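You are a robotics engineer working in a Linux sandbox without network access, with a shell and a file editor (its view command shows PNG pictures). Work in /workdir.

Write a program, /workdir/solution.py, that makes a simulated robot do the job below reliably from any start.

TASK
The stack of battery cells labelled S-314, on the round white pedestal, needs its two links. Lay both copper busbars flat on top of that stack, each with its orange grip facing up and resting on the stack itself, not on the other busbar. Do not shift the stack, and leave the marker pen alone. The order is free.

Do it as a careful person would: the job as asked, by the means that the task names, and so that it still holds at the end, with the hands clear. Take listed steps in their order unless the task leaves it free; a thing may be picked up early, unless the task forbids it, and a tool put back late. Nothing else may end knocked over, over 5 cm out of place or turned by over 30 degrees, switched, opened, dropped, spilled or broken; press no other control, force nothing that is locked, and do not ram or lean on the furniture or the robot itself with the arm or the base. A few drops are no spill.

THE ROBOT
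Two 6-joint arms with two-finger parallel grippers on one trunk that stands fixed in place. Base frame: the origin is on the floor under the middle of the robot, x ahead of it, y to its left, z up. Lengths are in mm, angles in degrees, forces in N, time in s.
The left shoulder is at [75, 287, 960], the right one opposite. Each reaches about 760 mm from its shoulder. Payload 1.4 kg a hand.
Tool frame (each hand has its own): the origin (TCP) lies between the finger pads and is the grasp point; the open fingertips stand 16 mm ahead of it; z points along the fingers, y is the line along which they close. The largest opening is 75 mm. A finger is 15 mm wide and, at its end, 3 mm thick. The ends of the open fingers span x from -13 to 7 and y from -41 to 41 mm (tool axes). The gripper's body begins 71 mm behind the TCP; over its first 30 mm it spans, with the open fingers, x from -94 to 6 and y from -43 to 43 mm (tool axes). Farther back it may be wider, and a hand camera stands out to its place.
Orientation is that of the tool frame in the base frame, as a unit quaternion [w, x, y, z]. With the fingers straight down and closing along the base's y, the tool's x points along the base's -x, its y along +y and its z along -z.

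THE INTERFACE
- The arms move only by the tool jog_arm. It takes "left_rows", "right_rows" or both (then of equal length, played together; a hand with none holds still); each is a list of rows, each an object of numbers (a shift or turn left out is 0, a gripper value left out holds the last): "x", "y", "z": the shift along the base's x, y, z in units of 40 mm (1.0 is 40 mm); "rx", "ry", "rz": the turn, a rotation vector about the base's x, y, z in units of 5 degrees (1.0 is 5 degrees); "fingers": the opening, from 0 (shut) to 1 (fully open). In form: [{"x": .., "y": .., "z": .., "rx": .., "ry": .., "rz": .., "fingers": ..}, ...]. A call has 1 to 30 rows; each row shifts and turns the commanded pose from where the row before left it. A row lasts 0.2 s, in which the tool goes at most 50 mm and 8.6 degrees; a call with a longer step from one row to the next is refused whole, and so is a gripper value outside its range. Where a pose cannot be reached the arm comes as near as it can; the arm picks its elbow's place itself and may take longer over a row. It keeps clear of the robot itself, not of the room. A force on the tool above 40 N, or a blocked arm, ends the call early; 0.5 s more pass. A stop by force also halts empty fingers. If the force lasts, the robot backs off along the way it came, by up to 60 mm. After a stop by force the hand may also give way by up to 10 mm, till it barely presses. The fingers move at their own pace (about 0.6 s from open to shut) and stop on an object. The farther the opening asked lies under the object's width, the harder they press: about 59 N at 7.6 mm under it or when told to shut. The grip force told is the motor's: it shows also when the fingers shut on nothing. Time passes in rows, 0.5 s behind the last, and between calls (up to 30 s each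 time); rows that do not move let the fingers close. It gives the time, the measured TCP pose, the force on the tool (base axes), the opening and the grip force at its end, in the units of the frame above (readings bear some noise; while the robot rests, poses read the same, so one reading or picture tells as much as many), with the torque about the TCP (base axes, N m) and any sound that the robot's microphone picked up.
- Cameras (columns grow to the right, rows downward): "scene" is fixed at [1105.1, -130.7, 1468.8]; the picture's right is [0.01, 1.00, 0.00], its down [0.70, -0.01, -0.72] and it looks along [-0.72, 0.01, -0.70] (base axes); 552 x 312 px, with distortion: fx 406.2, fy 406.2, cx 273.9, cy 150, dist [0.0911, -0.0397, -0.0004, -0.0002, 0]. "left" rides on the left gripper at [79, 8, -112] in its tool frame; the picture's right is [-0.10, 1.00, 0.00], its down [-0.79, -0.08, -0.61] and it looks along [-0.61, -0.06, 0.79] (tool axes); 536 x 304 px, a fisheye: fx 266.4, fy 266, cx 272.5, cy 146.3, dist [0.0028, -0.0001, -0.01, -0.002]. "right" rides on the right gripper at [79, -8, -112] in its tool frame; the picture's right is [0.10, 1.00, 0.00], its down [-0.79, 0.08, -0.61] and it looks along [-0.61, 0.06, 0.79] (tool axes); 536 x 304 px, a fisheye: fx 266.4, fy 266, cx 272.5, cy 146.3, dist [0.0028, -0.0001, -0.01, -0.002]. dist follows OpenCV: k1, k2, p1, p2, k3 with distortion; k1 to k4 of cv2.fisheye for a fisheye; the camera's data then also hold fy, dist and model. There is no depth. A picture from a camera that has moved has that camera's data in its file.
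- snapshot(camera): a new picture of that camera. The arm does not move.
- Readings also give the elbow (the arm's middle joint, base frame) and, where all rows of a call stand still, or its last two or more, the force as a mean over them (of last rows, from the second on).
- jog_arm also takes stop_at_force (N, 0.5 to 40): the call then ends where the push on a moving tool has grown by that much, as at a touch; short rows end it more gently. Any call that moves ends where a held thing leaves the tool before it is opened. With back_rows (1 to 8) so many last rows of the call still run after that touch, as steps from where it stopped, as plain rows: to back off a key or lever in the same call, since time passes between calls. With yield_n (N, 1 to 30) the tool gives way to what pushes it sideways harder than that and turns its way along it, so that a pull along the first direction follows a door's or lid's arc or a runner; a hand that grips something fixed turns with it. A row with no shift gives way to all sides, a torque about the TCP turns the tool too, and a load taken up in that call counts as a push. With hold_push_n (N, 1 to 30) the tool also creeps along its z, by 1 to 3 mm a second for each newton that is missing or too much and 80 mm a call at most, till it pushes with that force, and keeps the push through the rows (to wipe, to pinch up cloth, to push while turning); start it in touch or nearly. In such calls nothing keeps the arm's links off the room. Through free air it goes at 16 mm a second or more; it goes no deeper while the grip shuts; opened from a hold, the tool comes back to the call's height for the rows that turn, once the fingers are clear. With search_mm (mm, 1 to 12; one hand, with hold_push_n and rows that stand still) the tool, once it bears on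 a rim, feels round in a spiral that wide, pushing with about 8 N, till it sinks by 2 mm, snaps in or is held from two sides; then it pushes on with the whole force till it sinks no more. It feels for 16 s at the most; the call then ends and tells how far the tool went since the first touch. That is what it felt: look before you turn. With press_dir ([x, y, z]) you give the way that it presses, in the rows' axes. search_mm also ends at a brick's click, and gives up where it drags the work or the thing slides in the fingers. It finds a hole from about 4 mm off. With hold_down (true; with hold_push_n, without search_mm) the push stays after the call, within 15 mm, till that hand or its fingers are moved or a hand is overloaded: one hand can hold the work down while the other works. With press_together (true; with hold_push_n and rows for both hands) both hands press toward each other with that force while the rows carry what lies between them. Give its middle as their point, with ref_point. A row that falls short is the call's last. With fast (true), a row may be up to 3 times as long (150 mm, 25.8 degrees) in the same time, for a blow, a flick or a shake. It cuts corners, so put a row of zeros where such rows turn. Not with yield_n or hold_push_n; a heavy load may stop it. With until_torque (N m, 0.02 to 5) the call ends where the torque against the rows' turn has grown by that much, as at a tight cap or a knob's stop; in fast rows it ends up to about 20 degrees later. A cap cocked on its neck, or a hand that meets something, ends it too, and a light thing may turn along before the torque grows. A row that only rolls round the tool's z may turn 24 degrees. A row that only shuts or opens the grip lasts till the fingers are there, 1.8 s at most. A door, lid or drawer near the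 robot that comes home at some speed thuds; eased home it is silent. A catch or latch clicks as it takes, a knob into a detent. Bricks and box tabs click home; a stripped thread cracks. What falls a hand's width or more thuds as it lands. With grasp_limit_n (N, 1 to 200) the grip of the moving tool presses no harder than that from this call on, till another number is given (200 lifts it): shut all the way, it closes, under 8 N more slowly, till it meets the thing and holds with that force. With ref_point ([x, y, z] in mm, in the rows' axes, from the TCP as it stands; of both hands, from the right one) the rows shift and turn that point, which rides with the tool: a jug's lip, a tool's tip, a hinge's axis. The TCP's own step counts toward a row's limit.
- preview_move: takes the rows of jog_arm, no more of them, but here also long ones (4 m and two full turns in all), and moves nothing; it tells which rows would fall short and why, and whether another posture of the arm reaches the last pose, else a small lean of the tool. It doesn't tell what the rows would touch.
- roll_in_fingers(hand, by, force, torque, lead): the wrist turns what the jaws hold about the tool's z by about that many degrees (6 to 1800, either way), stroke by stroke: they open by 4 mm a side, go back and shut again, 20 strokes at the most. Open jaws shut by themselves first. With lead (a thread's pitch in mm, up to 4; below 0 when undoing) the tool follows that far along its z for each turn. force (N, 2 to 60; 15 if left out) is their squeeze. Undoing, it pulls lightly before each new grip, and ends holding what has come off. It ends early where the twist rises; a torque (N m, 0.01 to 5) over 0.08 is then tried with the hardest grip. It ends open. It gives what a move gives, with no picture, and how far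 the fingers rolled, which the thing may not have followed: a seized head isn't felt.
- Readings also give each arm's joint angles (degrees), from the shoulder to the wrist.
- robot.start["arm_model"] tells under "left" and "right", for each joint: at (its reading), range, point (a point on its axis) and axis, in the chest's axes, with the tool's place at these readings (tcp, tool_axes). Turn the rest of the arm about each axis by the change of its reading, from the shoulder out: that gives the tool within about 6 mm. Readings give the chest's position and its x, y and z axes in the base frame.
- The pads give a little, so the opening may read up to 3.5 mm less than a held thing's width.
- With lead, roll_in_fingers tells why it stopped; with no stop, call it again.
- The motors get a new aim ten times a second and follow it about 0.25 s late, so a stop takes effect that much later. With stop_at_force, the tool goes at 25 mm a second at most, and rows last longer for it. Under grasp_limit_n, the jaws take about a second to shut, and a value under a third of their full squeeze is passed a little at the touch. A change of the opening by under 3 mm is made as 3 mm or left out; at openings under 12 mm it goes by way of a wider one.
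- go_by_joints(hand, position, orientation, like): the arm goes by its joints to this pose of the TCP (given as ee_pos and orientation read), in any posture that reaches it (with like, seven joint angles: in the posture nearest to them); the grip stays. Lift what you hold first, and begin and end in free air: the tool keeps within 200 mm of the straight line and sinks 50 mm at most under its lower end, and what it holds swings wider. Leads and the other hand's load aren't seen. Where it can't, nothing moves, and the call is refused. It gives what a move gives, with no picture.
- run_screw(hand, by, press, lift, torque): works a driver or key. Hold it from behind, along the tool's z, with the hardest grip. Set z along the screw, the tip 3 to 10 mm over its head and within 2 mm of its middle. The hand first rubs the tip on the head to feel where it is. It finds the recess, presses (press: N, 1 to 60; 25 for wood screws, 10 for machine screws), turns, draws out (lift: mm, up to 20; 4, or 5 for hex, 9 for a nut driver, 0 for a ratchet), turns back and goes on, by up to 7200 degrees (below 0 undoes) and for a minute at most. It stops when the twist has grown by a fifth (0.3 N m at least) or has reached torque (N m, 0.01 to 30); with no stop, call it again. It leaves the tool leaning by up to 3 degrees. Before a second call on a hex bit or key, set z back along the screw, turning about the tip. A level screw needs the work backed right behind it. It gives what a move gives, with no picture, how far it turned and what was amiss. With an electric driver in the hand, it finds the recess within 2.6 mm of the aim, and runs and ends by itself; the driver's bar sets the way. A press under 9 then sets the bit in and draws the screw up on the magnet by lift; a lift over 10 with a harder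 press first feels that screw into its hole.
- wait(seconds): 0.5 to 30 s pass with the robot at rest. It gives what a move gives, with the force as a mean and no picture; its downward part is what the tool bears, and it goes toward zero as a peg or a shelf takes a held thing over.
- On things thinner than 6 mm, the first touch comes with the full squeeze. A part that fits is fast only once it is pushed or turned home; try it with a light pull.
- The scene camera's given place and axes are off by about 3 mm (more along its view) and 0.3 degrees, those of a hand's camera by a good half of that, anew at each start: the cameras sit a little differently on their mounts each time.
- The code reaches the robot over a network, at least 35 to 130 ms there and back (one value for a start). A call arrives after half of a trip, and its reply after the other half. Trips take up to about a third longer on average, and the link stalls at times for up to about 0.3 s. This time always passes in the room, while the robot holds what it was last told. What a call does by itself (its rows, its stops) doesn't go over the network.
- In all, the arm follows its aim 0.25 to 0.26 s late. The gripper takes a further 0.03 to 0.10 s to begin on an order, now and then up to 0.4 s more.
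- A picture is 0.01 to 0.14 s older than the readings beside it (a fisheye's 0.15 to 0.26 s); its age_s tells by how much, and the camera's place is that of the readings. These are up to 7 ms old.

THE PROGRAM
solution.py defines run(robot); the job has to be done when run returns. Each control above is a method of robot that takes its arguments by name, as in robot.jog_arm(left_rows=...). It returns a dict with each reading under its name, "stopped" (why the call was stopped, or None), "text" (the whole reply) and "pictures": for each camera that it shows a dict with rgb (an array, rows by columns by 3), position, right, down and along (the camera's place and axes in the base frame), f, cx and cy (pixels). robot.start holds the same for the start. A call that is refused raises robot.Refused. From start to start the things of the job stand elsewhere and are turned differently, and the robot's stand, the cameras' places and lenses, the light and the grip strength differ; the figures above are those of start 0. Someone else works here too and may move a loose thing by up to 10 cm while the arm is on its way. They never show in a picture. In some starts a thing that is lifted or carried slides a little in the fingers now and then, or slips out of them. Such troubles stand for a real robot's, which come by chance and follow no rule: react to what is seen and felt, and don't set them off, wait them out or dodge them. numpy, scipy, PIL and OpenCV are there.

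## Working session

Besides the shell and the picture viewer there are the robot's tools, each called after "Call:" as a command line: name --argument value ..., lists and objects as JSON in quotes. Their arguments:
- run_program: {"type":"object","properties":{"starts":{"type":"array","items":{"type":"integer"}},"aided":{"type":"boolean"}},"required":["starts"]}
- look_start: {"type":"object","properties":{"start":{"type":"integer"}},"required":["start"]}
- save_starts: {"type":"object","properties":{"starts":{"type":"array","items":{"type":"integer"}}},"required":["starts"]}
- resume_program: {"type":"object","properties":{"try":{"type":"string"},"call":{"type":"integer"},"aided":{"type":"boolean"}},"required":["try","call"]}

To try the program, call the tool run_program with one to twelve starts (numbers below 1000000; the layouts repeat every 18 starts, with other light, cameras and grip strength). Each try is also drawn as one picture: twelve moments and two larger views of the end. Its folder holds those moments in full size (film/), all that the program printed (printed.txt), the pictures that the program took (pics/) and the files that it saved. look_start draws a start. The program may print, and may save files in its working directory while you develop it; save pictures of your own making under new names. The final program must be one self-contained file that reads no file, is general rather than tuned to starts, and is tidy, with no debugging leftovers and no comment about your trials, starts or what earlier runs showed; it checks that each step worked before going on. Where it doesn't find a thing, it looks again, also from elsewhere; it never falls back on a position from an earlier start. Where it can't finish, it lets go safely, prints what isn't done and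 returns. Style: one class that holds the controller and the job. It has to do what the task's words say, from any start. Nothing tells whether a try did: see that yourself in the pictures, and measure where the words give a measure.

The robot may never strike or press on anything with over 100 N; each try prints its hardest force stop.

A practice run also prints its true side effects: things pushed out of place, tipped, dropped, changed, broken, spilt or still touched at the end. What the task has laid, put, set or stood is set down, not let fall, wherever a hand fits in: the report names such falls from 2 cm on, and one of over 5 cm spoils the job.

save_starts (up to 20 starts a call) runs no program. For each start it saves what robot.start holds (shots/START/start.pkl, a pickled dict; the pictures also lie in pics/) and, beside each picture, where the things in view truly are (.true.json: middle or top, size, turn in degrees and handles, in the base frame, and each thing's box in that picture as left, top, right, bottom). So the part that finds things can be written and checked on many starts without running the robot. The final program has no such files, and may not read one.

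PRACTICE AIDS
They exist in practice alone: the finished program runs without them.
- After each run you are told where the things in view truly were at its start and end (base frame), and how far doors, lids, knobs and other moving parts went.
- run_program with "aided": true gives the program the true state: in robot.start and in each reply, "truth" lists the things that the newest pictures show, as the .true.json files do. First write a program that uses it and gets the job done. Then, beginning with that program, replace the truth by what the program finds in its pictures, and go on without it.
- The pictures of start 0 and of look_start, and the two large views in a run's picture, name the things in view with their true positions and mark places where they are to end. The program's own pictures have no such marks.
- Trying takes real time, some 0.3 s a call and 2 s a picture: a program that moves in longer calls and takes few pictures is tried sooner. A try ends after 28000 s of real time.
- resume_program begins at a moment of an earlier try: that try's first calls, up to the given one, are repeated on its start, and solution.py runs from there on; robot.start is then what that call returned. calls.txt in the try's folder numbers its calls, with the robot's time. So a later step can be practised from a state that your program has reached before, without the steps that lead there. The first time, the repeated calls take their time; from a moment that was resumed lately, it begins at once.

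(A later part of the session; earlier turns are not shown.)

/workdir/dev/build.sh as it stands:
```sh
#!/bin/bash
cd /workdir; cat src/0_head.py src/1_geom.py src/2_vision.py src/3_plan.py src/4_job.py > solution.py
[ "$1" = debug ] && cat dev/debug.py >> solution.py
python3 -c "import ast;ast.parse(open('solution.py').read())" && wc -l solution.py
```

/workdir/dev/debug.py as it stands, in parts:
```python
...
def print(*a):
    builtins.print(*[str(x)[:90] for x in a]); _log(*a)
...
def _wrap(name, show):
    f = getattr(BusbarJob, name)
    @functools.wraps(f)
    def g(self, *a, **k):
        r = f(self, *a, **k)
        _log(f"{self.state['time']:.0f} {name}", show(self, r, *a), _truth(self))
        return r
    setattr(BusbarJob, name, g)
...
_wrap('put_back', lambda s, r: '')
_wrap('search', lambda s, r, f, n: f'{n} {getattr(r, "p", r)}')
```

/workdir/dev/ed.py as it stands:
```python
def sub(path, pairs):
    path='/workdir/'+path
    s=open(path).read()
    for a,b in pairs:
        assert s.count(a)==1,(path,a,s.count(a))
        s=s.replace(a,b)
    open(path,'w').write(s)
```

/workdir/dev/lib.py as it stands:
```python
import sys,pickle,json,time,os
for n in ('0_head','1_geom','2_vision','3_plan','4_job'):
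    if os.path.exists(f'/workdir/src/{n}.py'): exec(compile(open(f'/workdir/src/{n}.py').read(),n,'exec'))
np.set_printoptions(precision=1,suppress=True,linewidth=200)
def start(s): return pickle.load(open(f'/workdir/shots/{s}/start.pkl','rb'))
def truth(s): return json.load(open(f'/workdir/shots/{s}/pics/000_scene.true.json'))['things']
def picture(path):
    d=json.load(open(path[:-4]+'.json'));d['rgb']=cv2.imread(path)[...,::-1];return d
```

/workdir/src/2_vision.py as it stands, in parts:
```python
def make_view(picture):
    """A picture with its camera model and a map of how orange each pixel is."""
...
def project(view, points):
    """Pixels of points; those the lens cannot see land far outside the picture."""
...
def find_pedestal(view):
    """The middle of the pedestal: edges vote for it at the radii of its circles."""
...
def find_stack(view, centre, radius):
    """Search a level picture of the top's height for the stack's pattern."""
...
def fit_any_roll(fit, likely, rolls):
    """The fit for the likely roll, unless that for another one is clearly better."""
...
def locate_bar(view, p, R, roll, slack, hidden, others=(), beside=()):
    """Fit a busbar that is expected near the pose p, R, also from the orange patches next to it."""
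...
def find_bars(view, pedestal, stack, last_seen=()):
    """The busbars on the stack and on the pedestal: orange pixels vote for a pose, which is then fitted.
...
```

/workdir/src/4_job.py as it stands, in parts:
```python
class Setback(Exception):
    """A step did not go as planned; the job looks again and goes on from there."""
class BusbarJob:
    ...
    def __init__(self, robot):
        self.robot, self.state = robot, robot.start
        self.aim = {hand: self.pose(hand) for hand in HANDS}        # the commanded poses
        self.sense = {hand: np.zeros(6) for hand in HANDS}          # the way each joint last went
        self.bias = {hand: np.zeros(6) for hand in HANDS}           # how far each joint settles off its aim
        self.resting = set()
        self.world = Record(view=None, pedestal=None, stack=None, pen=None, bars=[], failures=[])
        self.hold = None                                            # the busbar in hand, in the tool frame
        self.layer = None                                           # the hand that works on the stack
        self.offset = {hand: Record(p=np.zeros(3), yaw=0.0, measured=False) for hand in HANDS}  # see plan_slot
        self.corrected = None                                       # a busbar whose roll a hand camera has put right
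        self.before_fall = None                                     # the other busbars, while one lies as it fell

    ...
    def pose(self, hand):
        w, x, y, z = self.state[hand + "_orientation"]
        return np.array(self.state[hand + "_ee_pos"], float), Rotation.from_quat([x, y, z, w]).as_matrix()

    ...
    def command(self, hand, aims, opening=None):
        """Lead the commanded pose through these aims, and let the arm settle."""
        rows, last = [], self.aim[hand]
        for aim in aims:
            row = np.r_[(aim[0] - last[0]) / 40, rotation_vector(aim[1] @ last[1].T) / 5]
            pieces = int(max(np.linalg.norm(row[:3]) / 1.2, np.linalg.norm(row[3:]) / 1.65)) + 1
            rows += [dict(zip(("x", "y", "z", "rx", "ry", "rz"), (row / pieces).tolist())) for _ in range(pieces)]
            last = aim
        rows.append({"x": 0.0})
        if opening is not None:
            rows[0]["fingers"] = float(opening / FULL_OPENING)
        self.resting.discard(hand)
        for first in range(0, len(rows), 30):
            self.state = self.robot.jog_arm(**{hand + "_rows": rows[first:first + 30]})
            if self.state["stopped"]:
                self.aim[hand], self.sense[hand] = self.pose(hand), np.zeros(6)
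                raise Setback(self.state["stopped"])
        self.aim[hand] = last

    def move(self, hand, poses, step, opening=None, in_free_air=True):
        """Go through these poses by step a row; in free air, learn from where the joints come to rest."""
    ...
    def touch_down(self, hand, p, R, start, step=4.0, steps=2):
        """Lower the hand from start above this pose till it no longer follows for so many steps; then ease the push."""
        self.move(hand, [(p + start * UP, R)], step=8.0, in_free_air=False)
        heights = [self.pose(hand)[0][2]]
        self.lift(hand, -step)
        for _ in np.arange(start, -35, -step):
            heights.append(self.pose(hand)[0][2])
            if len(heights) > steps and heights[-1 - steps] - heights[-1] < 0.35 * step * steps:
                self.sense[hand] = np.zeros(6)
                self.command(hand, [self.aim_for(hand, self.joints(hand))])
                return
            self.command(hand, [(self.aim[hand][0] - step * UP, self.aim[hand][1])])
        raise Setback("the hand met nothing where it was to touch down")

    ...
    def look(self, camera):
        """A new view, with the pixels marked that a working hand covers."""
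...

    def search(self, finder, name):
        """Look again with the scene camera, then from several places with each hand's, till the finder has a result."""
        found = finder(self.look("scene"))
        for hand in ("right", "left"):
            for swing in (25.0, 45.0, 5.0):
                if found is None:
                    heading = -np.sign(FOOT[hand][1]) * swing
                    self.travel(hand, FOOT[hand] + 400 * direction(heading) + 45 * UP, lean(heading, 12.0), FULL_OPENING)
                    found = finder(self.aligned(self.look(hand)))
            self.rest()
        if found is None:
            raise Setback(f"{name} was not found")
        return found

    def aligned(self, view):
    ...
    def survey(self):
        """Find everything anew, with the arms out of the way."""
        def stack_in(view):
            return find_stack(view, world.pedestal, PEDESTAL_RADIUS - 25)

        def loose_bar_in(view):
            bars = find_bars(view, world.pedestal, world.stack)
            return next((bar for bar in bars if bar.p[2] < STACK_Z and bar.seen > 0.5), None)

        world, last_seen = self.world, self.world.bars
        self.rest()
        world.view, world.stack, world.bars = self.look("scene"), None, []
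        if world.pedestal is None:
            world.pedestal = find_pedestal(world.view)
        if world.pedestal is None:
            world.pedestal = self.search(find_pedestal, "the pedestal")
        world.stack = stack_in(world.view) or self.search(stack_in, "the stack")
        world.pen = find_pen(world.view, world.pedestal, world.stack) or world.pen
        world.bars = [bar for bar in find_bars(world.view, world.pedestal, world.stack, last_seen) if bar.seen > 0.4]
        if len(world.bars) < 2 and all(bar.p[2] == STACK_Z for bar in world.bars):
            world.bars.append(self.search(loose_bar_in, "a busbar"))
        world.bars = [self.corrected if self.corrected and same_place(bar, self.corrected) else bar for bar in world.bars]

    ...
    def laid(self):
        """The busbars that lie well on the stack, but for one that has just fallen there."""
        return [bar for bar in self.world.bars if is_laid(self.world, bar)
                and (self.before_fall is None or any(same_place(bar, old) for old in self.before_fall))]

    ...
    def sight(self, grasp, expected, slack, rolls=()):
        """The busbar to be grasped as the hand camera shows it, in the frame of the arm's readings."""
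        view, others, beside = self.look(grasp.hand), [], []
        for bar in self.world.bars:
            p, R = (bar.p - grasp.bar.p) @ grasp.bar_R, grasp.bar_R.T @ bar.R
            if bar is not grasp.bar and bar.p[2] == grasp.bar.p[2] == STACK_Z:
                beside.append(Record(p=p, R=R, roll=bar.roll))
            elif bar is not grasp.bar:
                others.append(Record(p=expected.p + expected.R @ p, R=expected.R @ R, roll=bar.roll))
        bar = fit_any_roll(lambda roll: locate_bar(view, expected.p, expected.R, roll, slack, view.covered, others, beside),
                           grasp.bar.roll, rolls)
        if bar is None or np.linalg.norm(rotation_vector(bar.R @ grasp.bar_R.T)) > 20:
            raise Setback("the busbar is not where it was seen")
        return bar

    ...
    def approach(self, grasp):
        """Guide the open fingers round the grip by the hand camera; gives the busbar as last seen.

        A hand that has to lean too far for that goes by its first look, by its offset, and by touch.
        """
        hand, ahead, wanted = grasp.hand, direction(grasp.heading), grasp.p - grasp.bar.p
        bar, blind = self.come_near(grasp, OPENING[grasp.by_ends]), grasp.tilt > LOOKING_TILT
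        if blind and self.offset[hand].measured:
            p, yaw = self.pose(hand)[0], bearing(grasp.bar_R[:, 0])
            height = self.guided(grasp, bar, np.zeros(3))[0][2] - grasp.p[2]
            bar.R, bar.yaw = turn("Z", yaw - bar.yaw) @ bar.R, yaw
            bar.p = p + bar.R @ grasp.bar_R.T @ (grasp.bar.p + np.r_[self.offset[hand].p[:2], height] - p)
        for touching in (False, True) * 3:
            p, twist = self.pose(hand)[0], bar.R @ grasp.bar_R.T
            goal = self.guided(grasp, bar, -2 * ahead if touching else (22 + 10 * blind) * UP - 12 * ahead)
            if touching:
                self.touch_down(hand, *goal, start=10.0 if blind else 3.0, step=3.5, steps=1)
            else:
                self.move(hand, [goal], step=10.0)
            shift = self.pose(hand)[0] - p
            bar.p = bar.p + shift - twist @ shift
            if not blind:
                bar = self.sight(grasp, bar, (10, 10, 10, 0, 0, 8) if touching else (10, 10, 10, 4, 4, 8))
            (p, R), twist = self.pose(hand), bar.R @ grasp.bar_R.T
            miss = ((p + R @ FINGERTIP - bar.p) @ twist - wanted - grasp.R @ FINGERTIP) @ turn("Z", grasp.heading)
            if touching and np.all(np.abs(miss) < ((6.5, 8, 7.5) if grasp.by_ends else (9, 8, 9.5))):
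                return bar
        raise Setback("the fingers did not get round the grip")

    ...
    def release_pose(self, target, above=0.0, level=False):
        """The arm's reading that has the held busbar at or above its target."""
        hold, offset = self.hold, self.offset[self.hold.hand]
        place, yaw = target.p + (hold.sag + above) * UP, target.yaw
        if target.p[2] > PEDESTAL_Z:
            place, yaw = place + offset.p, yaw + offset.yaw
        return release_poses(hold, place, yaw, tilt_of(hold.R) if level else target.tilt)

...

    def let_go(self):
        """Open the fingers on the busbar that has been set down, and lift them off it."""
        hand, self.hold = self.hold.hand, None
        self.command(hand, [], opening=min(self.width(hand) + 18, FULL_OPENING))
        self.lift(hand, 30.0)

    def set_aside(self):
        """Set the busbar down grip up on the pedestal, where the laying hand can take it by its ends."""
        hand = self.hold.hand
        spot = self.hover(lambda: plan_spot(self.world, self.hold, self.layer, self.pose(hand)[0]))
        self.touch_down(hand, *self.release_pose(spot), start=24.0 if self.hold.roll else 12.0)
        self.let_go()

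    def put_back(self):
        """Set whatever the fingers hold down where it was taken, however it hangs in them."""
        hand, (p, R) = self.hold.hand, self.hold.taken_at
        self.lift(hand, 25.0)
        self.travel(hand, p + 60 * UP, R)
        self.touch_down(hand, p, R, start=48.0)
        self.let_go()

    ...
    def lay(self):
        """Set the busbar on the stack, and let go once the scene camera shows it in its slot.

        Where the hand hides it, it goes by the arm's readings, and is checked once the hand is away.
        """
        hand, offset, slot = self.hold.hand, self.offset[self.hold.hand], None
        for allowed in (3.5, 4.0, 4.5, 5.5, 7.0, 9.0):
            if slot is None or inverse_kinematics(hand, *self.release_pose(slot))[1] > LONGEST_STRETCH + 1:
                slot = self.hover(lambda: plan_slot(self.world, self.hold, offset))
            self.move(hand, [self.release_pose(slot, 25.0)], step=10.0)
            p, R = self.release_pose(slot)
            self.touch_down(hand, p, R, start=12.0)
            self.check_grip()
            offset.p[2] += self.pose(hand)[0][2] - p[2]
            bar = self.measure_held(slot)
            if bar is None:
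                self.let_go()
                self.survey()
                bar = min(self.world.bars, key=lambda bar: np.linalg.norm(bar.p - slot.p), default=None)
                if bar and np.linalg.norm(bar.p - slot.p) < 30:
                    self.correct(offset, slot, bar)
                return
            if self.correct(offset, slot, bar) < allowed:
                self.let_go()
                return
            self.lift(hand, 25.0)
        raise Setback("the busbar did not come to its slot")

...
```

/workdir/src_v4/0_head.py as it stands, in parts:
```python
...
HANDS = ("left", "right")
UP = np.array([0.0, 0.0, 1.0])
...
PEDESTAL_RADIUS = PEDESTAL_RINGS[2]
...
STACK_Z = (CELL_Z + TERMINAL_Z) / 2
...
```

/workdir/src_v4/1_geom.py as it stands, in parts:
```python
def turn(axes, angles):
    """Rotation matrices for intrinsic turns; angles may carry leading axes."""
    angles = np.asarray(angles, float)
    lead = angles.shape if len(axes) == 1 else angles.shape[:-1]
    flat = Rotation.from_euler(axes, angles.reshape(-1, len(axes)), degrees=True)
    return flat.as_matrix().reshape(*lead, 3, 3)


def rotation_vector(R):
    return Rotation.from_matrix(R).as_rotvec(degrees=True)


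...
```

```bash
cd /workdir && cp -r src src_v5 && cat > dev/t11.py <<'E'
exec(open('/workdir/dev/lib.py').read())
S=[s for s in json.load(open('/workdir/dev/sights.json')) if s['ends']!='True' and s['k']==1]
print(len(S))
out=[]
for s in S[int(sys.argv[1])::2]:
    view=make_view(picture(s['pic'])); view.covered=view.grey<0.3*view.level
    # target = the surveyed bar nearest to the camera axis
    bars=[Record(p=np.array(b[0]),yaw=b[1],roll=b[2],R=turn('Z',b[1])) for b in s['bars']]
    bar=min(bars,key=lambda b:np.linalg.norm(project(view,b.p+7*UP)-[272,120]))
    beside=[Record(p=(b.p-bar.p)@bar.R,R=bar.R.T@b.R,roll=b.roll) for b in bars if b is not bar]
    line=[]
    for t in (4,1.5,0.7,0):
        r=locate_bar(view,bar.p,bar.R,s['roll'] if abs(s['roll'])!=90 else bar.roll,(20,20,20,t,t,8),view.covered,(),beside)
        if r is None: line.append('None'.ljust(40));continue
        E=rotation_vector(r.R@bar.R.T)@turn('Z',s['head']); d=(r.p-bar.p)@turn('Z',s['head'])
        line.append(f"{d} {E[:2]} {r.misfit:.2f}".ljust(40))
    print(s['pic'].split('/')[3][:13].ljust(13),s['ends'][0],str(s['roll']).ljust(4),'|'.join(line),flush=True)
E
(python3 dev/t11.py 0 > /tmp/a0.txt & python3 dev/t11.py 1 > /tmp/a1.txt; wait); cat /tmp/a0.txt /tmp/a1.txt | cut -c1-190
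```

```text
61
029_start127  F 0    [11.8 -1.8 -9. ] [-2.  -1.8] 0.01       |[ 9.6 -1.8 -8.2] [-0.6 -1.1] 0.02       |[ 7.7 -1.8 -7.5] [-0.1 -0.5] 0.02       |[ 6.3 -1.8 -7.1] [0. 0.] 0.02           
029_start127  F 0    [  8.1   2.3 -10.9] [ 0.3 -0.9] 0.02    |[  7.3   2.2 -10.6] [ 0.1 -0.6] 0.02    |[  6.2   2.1 -10.2] [ 0.  -0.2] 0.02    |[  5.8   2.1 -10.1] [0. 0.] 0.02        
029_start128  F 0    [ 15.7  -5.6 -10.6] [ 0.6 -0.9] 0.02    |[13.7 -5.5 -9.9] [ 0.  -0.3] 0.02       |[13.  -5.5 -9.6] [ 0.  -0.1] 0.02       |[12.6 -5.4 -9.4] [0. 0.] 0.02           
029_start129  F 0    [14.2 -1.8 -4.7] [ 1.1 -1.3] 0.01       |[13.2 -1.9 -4.4] [ 0.4 -0.9] 0.02       |[11.6 -1.9 -3.9] [ 0.1 -0.4] 0.02       |[10.9 -2.1 -3.7] [0. 0.] 0.02           
029_start131  F 0    [ 15.3  -4.5 -10. ] [-1.3 -0.1] 0.02    |[14.7 -4.3 -9.8] [-0.3  0. ] 0.02       |[14.8 -4.3 -9.8] [-0.1  0. ] 0.02       |[14.8 -4.3 -9.8] [0. 0.] 0.02           
029_start133  F 0    [18.7 -2.7  5.8] [ 0.5 -5. ] 0.01       |[11.5 -2.4  7.9] [-0.1 -3. ] 0.02       |[ 5.1 -2.   9.6] [-0.1 -1. ] 0.03       |[ 2.2 -1.9 10.3] [0. 0.] 0.04           
029_start134  F 0    [21.1 12.7 -3.8] [-1.  -3.5] 0.02       |[16.7 12.3 -2.3] [-0.2 -2.2] 0.02       |[12.9 12.  -1.1] [ 0.  -0.9] 0.03       |[10.7 11.8 -0.5] [0. 0.] 0.03           
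029_start136  F 0    [ 7.1 13.1 16.6] [-0.4 -6.2] 0.02       |[ 0.5 12.7 17.8] [-0.  -4.2] 0.04       |[-6.5 12.2 18.7] [ 0.1 -1.5] 0.06       |[-10.1  11.9  19. ] [0. 0.] 0.07        
030_start140  F 0    [ 17.6  -2.1 -10.9] [1.8 0.5] 0.03      |[ 18.5  -2.  -11.5] [0.8 0.6] 0.03      |[ 20.3  -2.  -12.2] [0.3 0.2] 0.03      |[ 21.   -2.  -12.4] [0. 0.] 0.03        
030_start143  F 0    [ 14.4 -10.3   0.6] [ 2.4 -3.9] 0.01    |[  8.7 -10.    2.4] [ 0.6 -2.2] 0.02    |[ 3.6 -9.6  4. ] [ 0.1 -0.8] 0.02       |[ 1.9 -9.5  4.4] [0. 0.] 0.03           
031_start140  F 0    [ 11.4  -6.  -11.9] [-1.1  0.5] 0.02    |[ 11.8  -5.9 -12.1] [-0.3  0.4] 0.02    |[ 12.3  -5.9 -12.2] [-0.1  0.1] 0.02    |[ 12.8  -5.9 -12.4] [0. 0.] 0.02        
031_start62   F 0    [14.7  5.3 -1.2] [-1.6 -3.4] 0.02       |[10.6  5.2  0.2] [-0.3 -2. ] 0.02       |[7.1 5.  1.2] [-0.  -0.8] 0.02          |[5.  5.  1.8] [0. 0.] 0.03              
031_start62   F 0    [14.6  5.5  6.1] [ 0.8 -0.4] 0.03       |[14.4  5.4  6.2] [ 0.2 -0.3] 0.03       |[14.2  5.4  6.2] [ 0.1 -0.1] 0.03       |[14.1  5.4  6.2] [0. 0.] 0.03           
031_start62   F 0    [15.  -1.9  6.5] [ 1.5 -4.2] 0.01       |[ 8.8 -1.8  7.7] [ 0.4 -2.6] 0.02       |[ 3.5 -1.6  8.6] [ 0.1 -1.1] 0.03       |[ 1.4 -1.6  8.7] [0. 0.] 0.04           
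031_start62   F 180  [3.9 4.3 3.5] [-0.7 -1. ] 0.02          |[4.  4.4 3.5] [-0.2 -0.8] 0.02          |[2.1 4.3 4.1] [-0.1 -0.3] 0.02          |[1.2 4.3 4.3] [0. 0.] 0.02              
032_start140  F 0    [ 10.6  -6.4 -12.1] [-1.3  0.5] 0.02    |[ 11.2  -6.2 -12.3] [-0.3  0.3] 0.02    |[ 11.6  -6.2 -12.5] [-0.1  0.1] 0.02    |[ 12.   -6.2 -12.6] [0. 0.] 0.02        
032_start62   F 0    [16.7  5.8 -2.1] [-1.5 -3.7] 0.02       |[12.1  5.5 -0.5] [-0.3 -2.2] 0.02       |[8.3 5.2 0.7] [-0.  -0.9] 0.03          |[5.8 5.  1.4] [0. 0.] 0.03              
033_start145  F 0    [12.5  0.9 -7.2] [-2.2 -1.9] 0.02       |[ 8.7  1.2 -5.9] [ 0.3 -0.9] 0.02       |[ 7.4  1.1 -5.5] [ 0.1 -0.4] 0.02       |[ 6.7  1.  -5.3] [0. 0.] 0.02           
033_start146  F 0    [ 8.8  1.9 -9.1] [-1.7  0.4] 0.02       |[10.7  2.2 -9.7] [0. 0.] 0.02           |[10.7  2.2 -9.8] [0. 0.] 0.02           |[10.7  2.2 -9.7] [0. 0.] 0.02           
033_start148  F 0    [ 7.5  1.5 -4.6] [ 0.2 -2.8] 0.02       |[ 5.4  1.4 -3.9] [ 0.3 -2. ] 0.03       |[ 2.7  1.3 -3. ] [ 0.1 -0.9] 0.03       |[ 0.9  1.1 -2.6] [0. 0.] 0.03           
033_start151  F 0    [23.9 -2.7  7.8] [ 0.7 -5. ] 0.02       |[16.1 -2.3  9.9] [-0.  -2.8] 0.03       |[ 9.8 -2.  11.6] [-0. -1.] 0.04         |[ 7.9 -2.  11.8] [0. 0.] 0.04           
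033_start151  F 180  [ 20.4  -2.6 -13.7] [-0.   3.2] 0.03    |[ 24.   -2.6 -15. ] [-0.2  2. ] 0.04    |[ 28.1  -2.6 -16.4] [-0.   0.7] 0.05    |[ 30.5  -2.5 -17.2] [0. 0.] 0.05        
033_start151  F 0    [22.  -8.   7.6] [-0.6 -4.2] 0.01       |[17.1 -7.6  8.9] [-0.2 -2.6] 0.02       |[11.2 -7.1 10.6] [-0.1 -0.9] 0.03       |[ 8.  -6.8 11.5] [0. 0.] 0.03           
033_start152  F 0    [ 0.9  1.8 -4.7] [-1.6 -3.5] 0.02       |[-3.2  1.9 -3.2] [ 0.6 -2.1] 0.02       |[-6.   1.7 -2.2] [ 0.2 -0.9] 0.02       |[-8.1  1.6 -1.5] [0. 0.] 0.03           
033_start153  F 180  [-19.5  -2.4  12.9] [2.4 7.5] 0.14      |[-10.5  -3.1  11.2] [1.  6.5] 0.17      |[18.3 -5.2  4.4] [0.2 1.1] 0.19         |[23.3 -5.6  3.1] [0. 0.] 0.19           
033_start153  N -90  [11.6 -2.7  4.8] [-1.3  3.3] 0.03       |[10.6 -2.6  5. ] [-0.   1.2] 0.04       |[10.3 -2.7  5.1] [0.2 0.4] 0.04         |[10.3 -2.8  5.1] [0. 0.] 0.04           
033_start153  F 180  [-3.5 -3.1 12.4] [ -1.6 -10.6] 0.22     |[-20.8  -2.5  16.7] [ 0.8 -7. ] 0.27    |[-33.2  -2.9  18.4] [ 0.4 -2. ] 0.32    |[-20.6  -3.4  12.2] [0. 0.] 0.32        
033_start153  F 180  [-3.5 -2.8 12.4] [ -1.4 -11.1] 0.22     |[-22.1  -2.3  17.2] [ 1.  -7.4] 0.27    |[-36.4  -2.9  19.7] [ 0.4 -2. ] 0.33    |[-40.9  -3.3  21.1] [0. 0.] 0.34        
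033_start153  F 180  [19.  -1.9  2.6] [ 1.6 -1. ] 0.02       |[17.3 -2.1  3.1] [ 0.4 -0.6] 0.03       |[16.  -2.1  3.5] [ 0.1 -0.2] 0.03       |[15.6 -2.1  3.6] [0. 0.] 0.03           
033_start153  F 180  [16.  -1.6  3.1] [ 1.  -0.9] 0.02       |[15.3 -1.7  3.4] [ 0.3 -0.6] 0.03       |[14.2 -1.7  3.7] [ 0.1 -0.3] 0.03       |[13.2 -1.6  4. ] [0. 0.] 0.03           
033_start155  F 0    [14.8 15.1  8.5] [-1.3 -6.1] 0.01       |[ 8.1 14.5 10.4] [-0. -4.] 0.03         |[ 1.7 13.8 11.8] [ 0.1 -1.5] 0.04       |[-1.4 13.5 12.2] [0. 0.] 0.05           
61
029_start127  F 0    [ 10.8   0.7 -12.2] [-2.  -1.4] 0.02    |[  7.7   0.9 -11. ] [ 0.1 -0.6] 0.02    |[  7.1   0.9 -10.8] [ 0.  -0.3] 0.02    |[  6.5   0.8 -10.6] [0. 0.] 0.02        
029_start127  F 0    [ 7.6 -8.  12.9] [ 0.1 -5.3] 0.02       |[-0.1 -7.5 14.8] [-0.2 -3.2] 0.03       |[-7.  -6.9 16.5] [ 0.  -1.1] 0.04       |[-9.  -6.8 16.7] [0. 0.] 0.05           
029_start129  F 0    [15.2 -2.2 -3.5] [ 0.5 -3.6] 0.02       |[11.1 -2.3 -2.2] [ 0.2 -2.2] 0.02       |[ 8.1 -2.3 -1.3] [ 0.1 -1. ] 0.03       |[ 6.1 -2.5 -0.8] [0. 0.] 0.03           
029_start130  F 0    [12.5  4.9 -4.8] [-1.7 -2.8] 0.02       |[ 9.4  4.9 -3.8] [-0.4 -1.8] 0.02       |[ 6.7  4.7 -3. ] [-0.1 -0.8] 0.02       |[ 4.5  4.6 -2.3] [0. 0.] 0.03           
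029_start133  F 0    [17.7 -2.3  5.8] [ 0.4 -4.8] 0.01       |[11.  -2.   7.8] [-0.1 -2.8] 0.02       |[ 5.  -1.7  9.6] [-0.1 -1. ] 0.03       |[ 2.7 -1.5 10.1] [0. 0.] 0.04           
029_start133  F 0    [ 16.6   1.7 -11.5] [-0.2 -0.3] 0.02    |[ 16.5   1.7 -11.5] [-0.1 -0.3] 0.02    |[ 16.4   1.8 -11.5] [-0.  -0.1] 0.02    |[ 15.5   1.7 -11.2] [0. 0.] 0.02        
029_start135  F 0    [15.5 -7.7 -6.1] [-0.9 -0.9] 0.02       |[14.6 -7.6 -5.8] [-0.3 -0.6] 0.02       |[13.4 -7.6 -5.4] [-0.1 -0.2] 0.02       |[12.8 -7.6 -5.2] [0. 0.] 0.02           
029_start137  F 0    [28.7 11.4 14.8] [-1.4 -5.5] 0.02       |[19.  10.8 16.9] [ 0.  -3.2] 0.04       |[13.6 10.5 17.8] [ 0.  -1.2] 0.05       |[10.4 10.3 18.2] [0. 0.] 0.06           
030_start140  F 0    [ 11.6  -4.5 -11.9] [-1.   0.6] 0.02    |[ 12.   -4.4 -12. ] [-0.3  0.4] 0.02    |[ 12.8  -4.3 -12.3] [-0.1  0.1] 0.02    |[ 13.5  -4.3 -12.6] [0. 0.] 0.02        
031_start140  F 0    [16.9  3.9  0.3] [ 2.8 -0.8] 0.01       |[15.   3.9  0.9] [ 1.  -0.4] 0.01       |[14.4  3.8  1.1] [ 0.2 -0.2] 0.01       |[13.9  3.8  1.2] [0. 0.] 0.01           
031_start142  F 0    [20.1 -7.   4.4] [ 0.6 -4.8] 0.01       |[13.2 -6.5  6.5] [ 0.1 -2.8] 0.02       |[ 7.9 -6.2  8. ] [-0.  -1.1] 0.03       |[ 5.3 -6.   8.6] [0. 0.] 0.04           
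031_start62   F 180  [9.5 4.  2.9] [ 0.  -1.7] 0.02          |[7.5 3.8 3.4] [-0.1 -1.1] 0.02          |[6.  3.8 3.9] [-0.  -0.5] 0.03          |[4.9 3.8 4.2] [0. 0.] 0.03              
031_start62   F 180  [4.2 3.9 4.1] [-0.6 -1.8] 0.03          |[2.5 3.9 4.6] [-0.2 -1.3] 0.03          |[-0.   3.8  5.4] [-0.  -0.5] 0.04       |[-1.4  3.8  5.8] [0. 0.] 0.04           
031_start62   F 180  [5.6 4.8 2.8] [-0.7 -1.3] 0.03          |[4.6 4.9 3.2] [-0.2 -1. ] 0.03          |[2.7 4.8 3.8] [-0.1 -0.4] 0.03          |[1.4 4.8 4.2] [0. 0.] 0.03              
031_start77   F 0    [  5.3   5.8 -11. ] [-1.2  0.3] 0.02    |[  6.    5.9 -11.2] [-0.3  0.1] 0.02    |[  6.4   6.  -11.3] [-0.1  0. ] 0.02    |[  6.6   6.  -11.4] [0. 0.] 0.02        
032_start62   F 0    [14.9  5.  -1.1] [-1.2 -3.4] 0.02       |[10.6  4.8  0.3] [-0.2 -2. ] 0.02       |[7.2 4.7 1.3] [-0.  -0.8] 0.03          |[5.  4.5 1.9] [0. 0.] 0.03              
032_start77   F 0    [  6.8   6.  -11.3] [-0.8  0.1] 0.01    |[  7.    6.1 -11.3] [-0.2  0.1] 0.01    |[  7.1   6.1 -11.4] [-0.1  0. ] 0.01    |[  7.2   6.1 -11.4] [0. 0.] 0.01        
033_start145  F 0    [12.4 -0.2 14.5] [ 0.3 -5.3] 0.02       |[ 4.4  0.1 16.4] [-0.3 -3.1] 0.03       |[-1.2  0.3 17.5] [ 0.  -1.2] 0.04       |[-2.8  0.2 17.5] [0. 0.] 0.05           
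033_start146  F 0    [ 11.2   1.6 -10.3] [ 0.4 -0.1] 0.02    |[ 10.9   1.6 -10.2] [ 0.1 -0. ] 0.02    |[ 10.5   1.6 -10.1] [0. 0.] 0.02        |[ 10.5   1.6 -10.1] [0. 0.] 0.02        
033_start149  F 0    [ 13.6   2.  -11.9] [-1.   0.2] 0.02    |[ 13.5   2.1 -11.8] [-0.3  0.2] 0.02    |[ 14.2   2.2 -12.1] [-0.1  0.1] 0.02    |[ 14.5   2.2 -12.1] [0. 0.] 0.02        
033_start151  F 0    [22.7 -8.2 17.6] [-0.9  0.4] 0.04       |[23.2 -8.3 17.5] [-0.2  0.3] 0.05       |[23.9 -8.3 17.4] [-0.1  0.1] 0.05       |[24.2 -8.4 17.3] [0. 0.] 0.05           
033_start151  N -90  [ 4.1 -3.5 -9.6] [ 0.1 -1.3] 0.22       |[ 3.3 -3.7 -9.3] [-0.2 -0.3] 0.22       |[ 2.5 -3.8 -9.1] [-0.1 -0.1] 0.22       |[ 2.2 -3.8 -9. ] [0. 0.] 0.22           
033_start151  F 0    [21.  -7.5  8.1] [-0.7 -4.1] 0.01       |[16.1 -7.2  9.4] [-0.3 -2.6] 0.02       |[10.1 -6.7 11. ] [-0.1 -0.9] 0.03       |[ 6.8 -6.5 11.9] [0. 0.] 0.03           
033_start153  F 0    [ 8.6 -4.  -4.5] [-0.9 -0.6] 0.02       |[ 8.2 -3.9 -4.3] [-0.3 -0.4] 0.02       |[ 7.3 -3.9 -4. ] [-0.1 -0.1] 0.02       |[ 7.1 -3.9 -4. ] [0. 0.] 0.02           
033_start153  F 180  None                                    |[-34.8   3.1  15.5] [-0.3  1.6] 0.08    |[-32.8   3.1  14.9] [-0.   0.4] 0.09    |[-33.7   3.4  15.1] [0. 0.] 0.09        
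033_start153  F 180  [10.7 -5.4 10.7] [-0.5 -8.9] 0.14       |[-13.7  -4.3  17.3] [-0.3 -5.4] 0.19    |[-18.7  -3.7  17.1] [ 0.3 -1.7] 0.22    |[-21.8  -3.4  17.8] [0. 0.] 0.24        
033_start153  F 180  [11.1 -5.1 10.9] [-0.6 -8.9] 0.15       |[-12.4  -3.9  17.2] [-0.4 -5.5] 0.19    |[-16.9  -3.5  16.9] [ 0.1 -1.6] 0.22    |[-17.1  -3.5  16.1] [0. 0.] 0.23        
033_start153  N 180  [15.3 -0.6  9.1] [ 2.5 -9.4] 0.14       |[ 0.1 -0.4 13.3] [ 1.8 -5.5] 0.18       |[ 8.5 -3.8  5.8] [ 0.4 -0.9] 0.17       |[ 5.  -3.7  6.7] [0. 0.] 0.18           
033_start153  F 180  [18.5 -1.6  2.6] [ 1.3 -1.1] 0.02       |[16.9 -1.7  3.1] [ 0.3 -0.7] 0.02       |[15.2 -1.7  3.6] [ 0.1 -0.3] 0.02       |[14.9 -1.7  3.7] [0. 0.] 0.03           
033_start154  F 0    [24.3  8.7 16.6] [-0.5 -5.5] 0.02       |[17.8  8.4 17.8] [-0.  -3.6] 0.04       |[11.5  8.  18.6] [ 0.1 -1.4] 0.05       |[ 8.1  7.8 18.9] [0. 0.] 0.06           
```

```bash
cd /workdir && cut -c1-200 runs/033_start153/log.txt | sed -n 1,110p
```

```text
6 survey stack [ 714.5 -104.6] y65 [549.2 159.  770. ] y102 r0 m0.09 s1.07 | [568.5  60.2 770. ] y53 r0 m0.08 s1.04 [569 57 777 y53 t0] [549 156 777 y-78 t0]
6 choose_grasp right ends=False cost 15 head 53 tilt 45 layer right [569 57 777 y53 t0] [549 156 777 y-78 t0]
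13 sight d[ 8.4  4.5 -4.5] E[-0.9 -0.6  1.2] miss[-60.    5.3  47.6] r0 m0.02 str424 [569 57 777 y53 t0] [549 156 777 y-78 t0]
15 sight d[ 7.2  7.6 -3.2] E[-2.1 -1.2 -0.1] miss[-17.4  -3.2  16.2] r0 m0.02 str462 [569 57 777 y53 t0] [549 156 777 y-78 t0]
19 touch_down err [2.7 0.1 6.4] str466 [569 57 777 y53 t0] [549 156 777 y-78 t0]
19 sight d[ 8.   7.6 -1.8] E[-2.1 -1.2  0.1] miss[-1.  -1.1  4.8] r0 m0.05 str468 [569 57 777 y53 t0] [549 156 777 y-78 t0]
21 check_hold [10.1  2.  20.7] rot[-66.2  -1.5 -62.4] w24.0 [568 56 810 y52 t0] [549 156 777 y-78 t0]
24 check_hold [ 9.2  1.7 20.5] rot[-65.7  -2.2 -62.7] w24.0 [571 -37 813 y70 t1] [549 156 777 y-78 t0]
24 hover [576. -24. 770.] y72 tilt 46 cost 16 err [ 1.6 -1.8 -0.6] [571 -37 813 y70 t1] [549 156 777 y-78 t0]
30 touch_down err [ 0.2 -1.4 -1.7] str453 [570 -37 778 y70 t1] [549 156 777 y-78 t0]
32 let_go  [570 -37 777 y70 t0] [549 156 777 y-78 t0]
38 survey stack [ 714.5 -104.6] y65 [549.3 159.1 770. ] y102 r0 m0.09 s1.07 | [570.1 -33.3 770. ] y71 r0 m0.09 s1.03 [570 -37 777 y70 t0] [549 156 777 y-78 t0]
38 choose_grasp right ends=True cost 6 head 341 tilt 45 layer right [570 -37 777 y70 t0] [549 156 777 y-78 t0]
Setback: something has been moved.
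51 survey stack [ 714.5 -104.6] y65 [549.3 159.1 770. ] y102 r0 m0.09 s1.07 | [641.9   1.9 770. ] y69 r0 m0.07 s0.93 [640 -1 777 y69 t0] [549 156 777 y-78 t0]
51 choose_grasp left ends=True cost 16 head 372 tilt 45 layer right [640 -1 777 y69 t0] [549 156 777 y-78 t0]
57 sight d[ 3.6 -2.5  4.2] E[ 0.6  1.9 -0.7] miss[-56.1   3.6  37.7] r0 m0.12 str332 [640 -1 777 y69 t0] [549 156 777 y-78 t0]
59 sight d[ 3.3 -2.4  3.5] E[ 0.6  1.9 -0.3] miss[-11.3   1.6  22.6] r0 m0.13 str371 [640 -1 777 y69 t0] [549 156 777 y-78 t0]
64 touch_down err [2.9 0.3 0. ] str375 [640 -1 777 y69 t0] [549 155 777 y-79 t0]
64 sight d[ 2.3 -3.4  4.2] E[ 0.6  1.9 -1.2] miss[ 3.   0.2 -0.1] r0 m0.18 str375 [640 -1 777 y69 t0] [549 155 777 y-79 t0]
67 check_hold [10.1  0.3 16.4] rot[0.1 0.3 0. ] w42.9 [640 -1 777 y69 t0] [546 157 808 y-79 t1]
70 check_hold [10.4 -0.4 16. ] rot[ 1.6 -0.4  0.3] w42.9 [640 -1 777 y69 t0] [529 78 808 y-84 t1]
70 hover [536.  76. 770.] y276 tilt 45 cost 13 err [-4.  -0.6 -3.5] [640 -1 777 y69 t0] [529 78 808 y-84 t1]
76 touch_down err [ 4.  -3.7  1.5] str390 [640 -1 777 y69 t0] [537 75 778 y-82 t3]
79 let_go  [640 -1 777 y69 t0] [537 75 777 y-82 t0]
85 survey stack [ 714.5 -104.6] y65 [537.1  78.2 770. ] y98 r0 m0.08 s1.03 | [641.9   1.9 770. ] y69 r0 m0.07 s0.93 [640 -1 777 y69 t0] [537 75 777 y-82 t0]
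85 choose_grasp right ends=True cost 2 head 368 tilt 45 layer right [640 -1 777 y69 t0] [537 75 777 y-82 t0]
92 sight d[ 5.1 -2.2 -0.8] E[-1.3  3.3  0.9] miss[-59.    2.8  40.7] r0 m0.11 str432 [640 -1 777 y69 t0] [537 75 777 y-82 t0]
94 sight d[ 5.  -3.4 -0.1] E[-1.3  3.8  1.1] miss[-11.8   0.   23. ] r0 m0.14 str474 [640 -1 777 y69 t0] [537 75 777 y-82 t0]
97 touch_down err [3.  1.  5.4] str481 [640 -1 777 y69 t0] [538 75 777 y-83 t0]
97 sight d[ 5.6 -1.6  1.2] E[-1.3  3.8  0.5] miss[ 1.7 -0.9  5. ] r0 m0.17 str482 [640 -1 777 y69 t0] [538 75 777 y-83 t0]
101 check_hold [12.1  0.8 20.8] rot[ 0.3 -0.9  0.9] w42.9 [640 -1 777 y69 t0] [537 74 809 y-82 t0]
Setback: stopped in row 10 (right hand): the held thing left the tool; the commanded pose is now the measured one.
111 survey stack [ 714.5 -104.6] y65 [573.2  25.2 770. ] y164 r0 m0.11 s1.04 | [646.3  -0.  770. ] y64 r0 m0.09 s0.81 [644 -2 777 y65 t0] [576 19 777 y164 t180]
111 choose_grasp right ends=True cost 10 head 434 tilt 45 layer right [644 -2 777 y65 t0] [576 19 777 y164 t180]
118 sight d[ 8.4 -1.1 -4.3] E[-1.   2.8  2.5] miss[-53.5  10.   43.6] r180 m0.08 str458 [644 -2 777 y65 t0] [576 19 777 y164 t180]
Setback: the busbar lies another way up than it seemed from afar.
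125 survey stack [ 714.5 -104.6] y65 [573.2  25.2 770. ] y-16 r180 m0.11 s1.04 | [646.3  -0.  770. ] y64 r0 m0.09 s0.82 [644 -2 777 y65 t0] [576 19 777 y164 t180]
125 choose_grasp left ends=False cost 24 head -16 tilt 45 layer right [644 -2 777 y65 t0] [576 19 777 y164 t180]
131 sight d[ 6.2 -7.5 10.5] E[ 0.7 -8.  -0.2] miss[-50.6   5.7  45.2] r180 m0.14 str352 [644 -2 777 y65 t0] [576 19 777 y164 t180]
133 sight d[ 1.9 -9.7  4.2] E[ 4.7 -6.  -2.6] miss[-9.6  2.5 21.5] r180 m0.27 str361 [644 -2 777 y65 t0] [576 19 777 y164 t180]
137 touch_down err [ 3.9 -2.3  6.8] str378 [644 -2 777 y65 t0] [576 19 777 y164 t180]
137 sight d[ 10.8 -11.8  -4.8] E[ 4.9 -5.9 -0.4] miss[-7.  -0.5 15.8] r180 m0.17 str380 [644 -2 777 y65 t0] [576 19 777 y164 t180]
138 sight d[ 17.3 -13.1  -6.8] E[ 8.8 -6.2 -0.7] miss[-18.1   2.2  23.8] r180 m0.33 str381 [644 -2 777 y65 t0] [576 19 777 y164 t180]
Setback: stopped in row 5 (left hand): the force on the tool passed its limit at 40 N (the readings are from after the stop); the commanded pose is now the measured one.
145 survey stack [ 714.5 -104.6] y65 [573.2  25.2 770. ] y-16 r180 m0.11 s1.04 | [646.2  -0.  770. ] y64 r0 m0.09 s0.82 [644 -2 777 y65 t0] [576 19 777 y164 t180]
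145 choose_grasp left ends=True cost 32 head 334 tilt 49 layer right [644 -2 777 y65 t0] [576 19 777 y164 t180]
153 sight d[ 4.4 -5.   6.1] E[ 1.2  2.1 -0.8] miss[-58.    3.7  34.6] r0 m0.18 str434 [644 -2 777 y65 t0] [576 19 777 y164 t180]
156 sight d[ 2.4 -7.3  5.9] E[ 1.1  2.3 -1. ] miss[-11.7   3.2  21.8] r0 m0.05 str485 [644 -2 777 y65 t0] [576 19 777 y164 t180]
160 touch_down err [ 0.6 -1.6  0.2] str493 [645 -3 777 y64 t0] [576 19 777 y164 t180]
160 sight d[ 2.1 -7.8  6.8] E[1.1 2.3 0.5] miss[ 0.3 -0.8 -0.1] r0 m0.08 str493 [645 -3 777 y64 t0] [576 19 777 y164 t180]
164 check_hold [ 8.7 -0.3 16.8] rot[ 0.5  2.5 -1.3] w42.9 [642 -3 809 y64 t1] [576 19 777 y164 t180]
Setback: stopped in row 4 (left hand): the held thing left the tool; the commanded pose is now the measured one.
173 survey stack [ 714.5 -104.6] y65 [573.2  25.2 770. ] y164 r0 m0.11 s1.03 | [635.1 -10.7 770. ] y89 r-90 m0.18 s0.89 
173 choose_grasp right ends=True cost 20 head 434 tilt 45 layer right 
180 sight d[ 8.4  0.6 -5.1] E[-1.   2.2  2.3] miss[-51.3   7.7  46.5] r180 m0.14 str460 
Setback: the busbar lies another way up than it seemed from afar.
188 survey stack [ 714.5 -104.6] y65 [573.2  25.2 770. ] y-16 r180 m0.11 s1.03 | [635.1 -10.6 770. ] y89 r-90 m0.17 s0.88 
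188 choose_grasp right ends=None cost 28 head 27 tilt 49 layer right 
Setback: something has been moved.
203 survey stack [ 714.5 -104.6] y65 [573.2  25.2 770. ] y-16 r180 m0.11 s1.03 | [635.1 -10.6 770. ] y90 r-90 m0.18 s0.89 
203 choose_grasp right ends=False cost 34 head -16 tilt 45 layer right 
210 sight d[ 4.6 -5.4  0.2] E[ 0.3 -0.   2.1] miss[-57.8   9.   42.8] r180 m0.04 str469 
212 sight d[ 8.7 -7.7 -1.7] E[ 0.6 -0.4  1.8] miss[-13.9   2.9  27.3] r180 m0.08 str473 
216 touch_down err [1.6 1.9 7. ] str474 
Setback: the busbar is not where it was seen.
222 survey stack [ 714.5 -104.6] y65 [573.2  25.2 770. ] y-16 r180 m0.11 s1.03 | [635.1 -10.6 770. ] y90 r-90 m0.18 s0.88 
222 choose_grasp left ends=None cost 40 head -28 tilt 49 layer right 
229 sight d[11.1 -8.1  4.2] E[ 1.5 -5.2 -6.9] miss[-59.4  -3.6  45.8] r-90 m0.13 str427 
238 push [-40.   -3.4   5.   -6.   -3.7   5.   22.   -3.9  27. ] [677 -10 782 y74 t90] [578 18 777 y169 t180]
245 survey stack [ 714.5 -104.6] y65 [573.2  25.2 770. ] y-16 r180 m0.11 s1.03 [677 -10 782 y74 t90] [578 18 777 y169 t180]
245 choose_grasp left ends=False cost 44 head -16 tilt 45 layer right [677 -10 782 y74 t90] [578 18 777 y169 t180]
251 sight d[ 8.  -7.9 10.9] E[-0.5 -8.8  3.6] miss[-53.4  10.3  46.8] r180 m0.14 str352 [677 -10 782 y74 t90] [578 18 777 y169 t180]
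254 sight d[-5.8 -7.8 10.4] E[ -2.  -16.5   5.3] miss[-1.   1.5 18.5] r180 m0.27 str361 [677 -10 782 y74 t90] [578 18 777 y169 t180]
258 touch_down err [ 0.9 -0.   5.2] str336 [677 -10 782 y74 t90] [578 18 777 y169 t180]
Setback: the busbar is not where it was seen.
264 survey stack [ 714.5 -104.6] y65 [573.2  25.2 770. ] y-16 r180 m0.11 s1.03 [677 -10 782 y74 t90] [578 18 777 y169 t180]
264 choose_grasp right ends=False cost 54 head -16 tilt 45 layer right [677 -10 782 y74 t90] [578 18 777 y169 t180]
271 sight d[-0.1 -3.3 11.1] E[ -1.8 -11.1   5. ] miss[-43.9  10.   48.2] r180 m0.22 str470 [677 -10 782 y74 t90] [578 18 777 y169 t180]
273 sight d[-18.7  -3.2   3.3] E[ -3.4 -13.   11.5] miss[ 4.   4.9 27.8] r180 m0.25 str435 [677 -10 782 y74 t90] [578 18 777 y169 t180]
277 touch_down err [0.7 0.5 6.7] str414 [677 -10 782 y74 t90] [578 18 777 y169 t180]
Setback: the busbar is not where it was seen.
283 survey stack [ 714.5 -104.6] y65 [573.2  25.2 770. ] y-16 r180 m0.11 s1.03 [677 -10 782 y74 t90] [578 18 777 y169 t180]
283 choose_grasp left ends=False cost 64 head -16 tilt 45 layer right [677 -10 782 y74 t90] [578 18 777 y169 t180]
289 sight d[ 9.3 -8.  10.8] E[-0.6 -9.   3.7] miss[-54.1  10.1  47.2] r180 m0.15 str352 [677 -10 782 y74 t90] [578 18 777 y169 t180]
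292 sight d[-6.4 -7.6 10.8] E[  0.5 -15.7   4.2] miss[-1.7  2.2 17.2] r180 m0.27 str360 [677 -10 782 y74 t90] [578 18 777 y169 t180]
295 touch_down err [1.1 1.  3.4] str340 [677 -10 782 y74 t90] [578 18 777 y169 t180]
Setback: the busbar is not where it was seen.
301 survey stack [ 714.5 -104.6] y65 [573.2  25.2 770. ] y-16 r180 m0.11 s1.03 [677 -10 782 y74 t90] [578 18 777 y169 t180]
301 choose_grasp right ends=False cost 74 head -16 tilt 45 layer right [677 -10 782 y74 t90] [578 18 777 y169 t180]
308 sight d[-0.6 -2.9 11.1] E[ -1.9 -11.4   5.2] miss[-42.5   9.4  48.1] r180 m0.21 str470 [677 -10 782 y74 t90] [578 18 777 y169 t180]
310 sight d[-28.6  -1.2   4.2] E[ -3.6 -11.5  12.6] miss[11.2  3.1 19.1] r180 m0.25 str433 [677 -10 782 y74 t90] [578 18 777 y169 t180]
315 touch_down err [-0.8 -0.9  3.8] str413 [677 -10 782 y74 t90] [578 18 777 y169 t180]
315 sight d[-26.6 -13.3   4.6] E[ -5.2 -10.8  -3.5] miss[-11.2   4.2   7.6] r180 m0.24 str411 [677 -10 782 y74 t90] [578 18 777 y169 t180]
Setback: the busbar is not where it was seen.
322 survey stack [ 714.5 -104.6] y65 [573.2  25.2 770. ] y-16 r180 m0.11 s1.03 [677 -10 782 y74 t90] [578 18 777 y169 t180]
322 choose_grasp left ends=None cost 76 head -28 tilt 45 layer right [677 -10 782 y74 t90] [578 18 777 y169 t180]
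329 sight d[13.2 -7.7  9.1] E[ 2.5 -9.3  7.4] miss[-57.9  10.3  45. ] r180 m0.14 str374 [677 -10 782 y74 t90] [578 18 777 y169 t180]
340 push [ 51.3  26.7   5.   39.  -15.5   5.   31.2 -42.4   5. ] [677 -10 782 y74 t90] [568 -6 777 y126 t180]
346 survey stack [ 714.5 -104.6] y65 [564.8   2.6 770. ] y127 r0 m0.07 s1.03 [677 -10 782 y74 t90] [568 -6 777 y126 t180]
346 choose_grasp right ends=True cost 0 head 397 tilt 45 layer right [677 -10 782 y74 t90] [568 -6 777 y126 t180]
353 sight d[10.4 -5.1 -5.3] E[-1.5  3.   0.6] miss[-59.3  10.3  48.3] r180 m0.22 str381 [677 -10 782 y74 t90] [568 -6 777 y126 t180]
Setback: the busbar lies another way up than it seemed from afar.
360 survey stack [ 714.5 -104.6] y65 [564.8   2.6 770. ] y-53 r180 m0.07 s1.03 [677 -10 782 y74 t90] [568 -6 777 y126 t180]
360 choose_grasp left ends=False cost 25 head -53 tilt 45 layer right [677 -10 782 y74 t90] [568 -6 777 y126 t180]
366 sight d[  9.9 -16.2   2.6] E[ 1.6 -1.  -1.2] miss[-70.   -0.6  41.7] r180 m0.02 str371 [677 -10 782 y74 t90] [568 -6 777 y126 t180]
368 sight d[  8.3 -18.3   3. ] E[ 1.8 -1.6 -1.3] miss[-14.1   3.3  19.6] r180 m0.04 str411 [677 -10 782 y74 t90] [568 -6 777 y126 t180]
372 touch_down err [ 4.  -1.5  3.7] str415 [677 -10 782 y74 t90] [568 -6 777 y126 t180]
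372 sight d[  7.5 -15.2   5.3] E[ 1.8 -1.6 -0.5] miss[4.4 1.4 1. ] r180 m0.16 str416 [677 -10 782 y74 t90] [568 -6 777 y126 t180]
Setback: stopped in row 5 (left hand): the held thing left the tool; the commanded pose is now the measured one.
```

```bash
cd /workdir && cat > /tmp/e1.py <<'E'
exec(open('/workdir/dev/ed.py').read())
sub('src/4_job.py',[
("""        self.aim = {hand: self.pose(hand) for hand in HANDS}        # the commanded poses
        self.sense = {hand: np.zeros(6) for hand in HANDS}          # the way each joint last went
""","""        self.aim = {hand: self.pose(hand) for hand in HANDS}        # the commanded poses
        self.sense = {hand: np.zeros(6) for hand in HANDS}          # the way each joint last went
"""),
("""                self.aim[hand], self.sense[hand] = self.pose(hand), np.zeros(6)
                raise""","""                for each in HANDS:      # a stop makes the measured pose the commanded one, for both hands
                    self.aim[each], self.sense[each] = self.pose(each), np.zeros(6)
                raise"""),
('''        self.move(hand, [(p + start * UP, R)], step=8.0, in_free_air=False)
        heights''','''        self.move(hand, [(p + start * UP, R)], step=5.0, in_free_air=False)
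        heights'''),
('''    def search(self, finder, name):
        """Look again with the scene camera, then from several places with each hand's, till the finder has a result."""
        found = finder(self.look("scene"))
''','''    def search(self, finder):
        """Look with the scene camera, then from several places with each hand's, till the finder has a result."""
        found = finder(self.world.view)
        if found is None:
            found = finder(self.look("scene"))
'''),
('''        if found is None:
            raise Setback(f"{name} was not found")
        return found
''','''        return found
'''),
('''        def stack_in(view):
            return find_stack(view, world.pedestal, PEDESTAL_RADIUS - 25)

        def loose_bar_in(view):
            bars = find_bars(view, world.pedestal, world.stack)
            return next((bar for bar in bars if bar.p[2] < STACK_Z and bar.seen > 0.5), None)
''','''        def missing_bar_in(view):
            bars = [bar for bar in find_bars(view, world.pedestal, world.stack) if bar.p[2] < STACK_Z and bar.seen > 0.5]
            return next((bar for bar in bars if all(np.linalg.norm(bar.p - known.p) > 24 for known in world.bars)), None)
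'''),
('''        if world.pedestal is None:
            world.pedestal = find_pedestal(world.view)
        if world.pedestal is None:
            world.pedestal = self.search(find_pedestal, "the pedestal")
        world.stack = stack_in(world.view) or self.search(stack_in, "the stack")
''','''        if world.pedestal is None:
            world.pedestal = self.search(find_pedestal)
        if world.pedestal is not None:
            world.stack = self.search(lambda view: find_stack(view, world.pedestal, PEDESTAL_RADIUS - 25))
        if world.stack is None:
            raise Setback("the stack was not found")
'''),
('''        if len(world.bars) < 2 and all(bar.p[2] == STACK_Z for bar in world.bars):
            world.bars.append(self.search(loose_bar_in, "a busbar"))
''','''        if len(world.bars) < 2:
            world.bars += filter(None, [self.search(missing_bar_in)])
        if len(world.bars) < 2 and len(self.laid()) == len(world.bars):
            raise Setback("a busbar was not found")
'''),
('''        view, others, beside = self.look(grasp.hand), [], []
        for bar in self.world.bars:
            p, R = (bar.p - grasp.bar.p) @ grasp.bar_R, grasp.bar_R.T @ bar.R
            if bar is not grasp.bar and bar.p[2] == grasp.bar.p[2] == STACK_Z:
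                beside.append(Record(p=p, R=R, roll=bar.roll))
            elif bar is not grasp.bar:
                others.append(Record(p=expected.p + expected.R @ p, R=expected.R @ R, roll=bar.roll))
        bar = fit_any_roll(lambda roll: locate_bar(view, expected.p, expected.R, roll, slack, view.covered, others, beside),
''','''        view = self.look(grasp.hand)
        beside = [Record(p=(bar.p - grasp.bar.p) @ grasp.bar_R, R=grasp.bar_R.T @ bar.R, roll=bar.roll)
                  for bar in self.world.bars if bar is not grasp.bar]
        bar = fit_any_roll(lambda roll: locate_bar(view, expected.p, expected.R, roll, slack, view.covered, (), beside),
'''),
('''start=10.0 if blind else 3.0, step=3.5, steps=1)''','''start=7.0 if grasp.by_ends and not blind else 10.0, step=3.5, steps=1)'''),
('''    def let_go(self):
''','''    def set_down(self, p, R, start):
        """Lower the held busbar till it bears on something, at about the height expected."""
        hand = self.hold.hand
        self.touch_down(hand, p, R, start)
        if self.pose(hand)[0][2] > p[2] + start + 4:
            raise Setback("the busbar met something above its place")

    def let_go(self):
'''),
('''        self.touch_down(hand, *self.release_pose(spot), start=24.0 if self.hold.roll else 12.0)
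''','''        self.set_down(*self.release_pose(spot), start=24.0 if self.hold.roll else 12.0)
'''),
('''        self.touch_down(hand, p, R, start=48.0)
''','''        self.set_down(p, R, start=48.0)
'''),
('''            self.touch_down(hand, p, R, start=12.0)
''','''            self.set_down(p, R, start=12.0)
'''),
])
sub('dev/debug.py',[("""_wrap('search', lambda s, r, f, n: f'{n} {getattr(r, "p", r)}')""","""_wrap('aligned', lambda s, r, v: '')""")])
E
python3 /tmp/e1.py && dev/build.sh debug
```

```text
1383 solution.py
```

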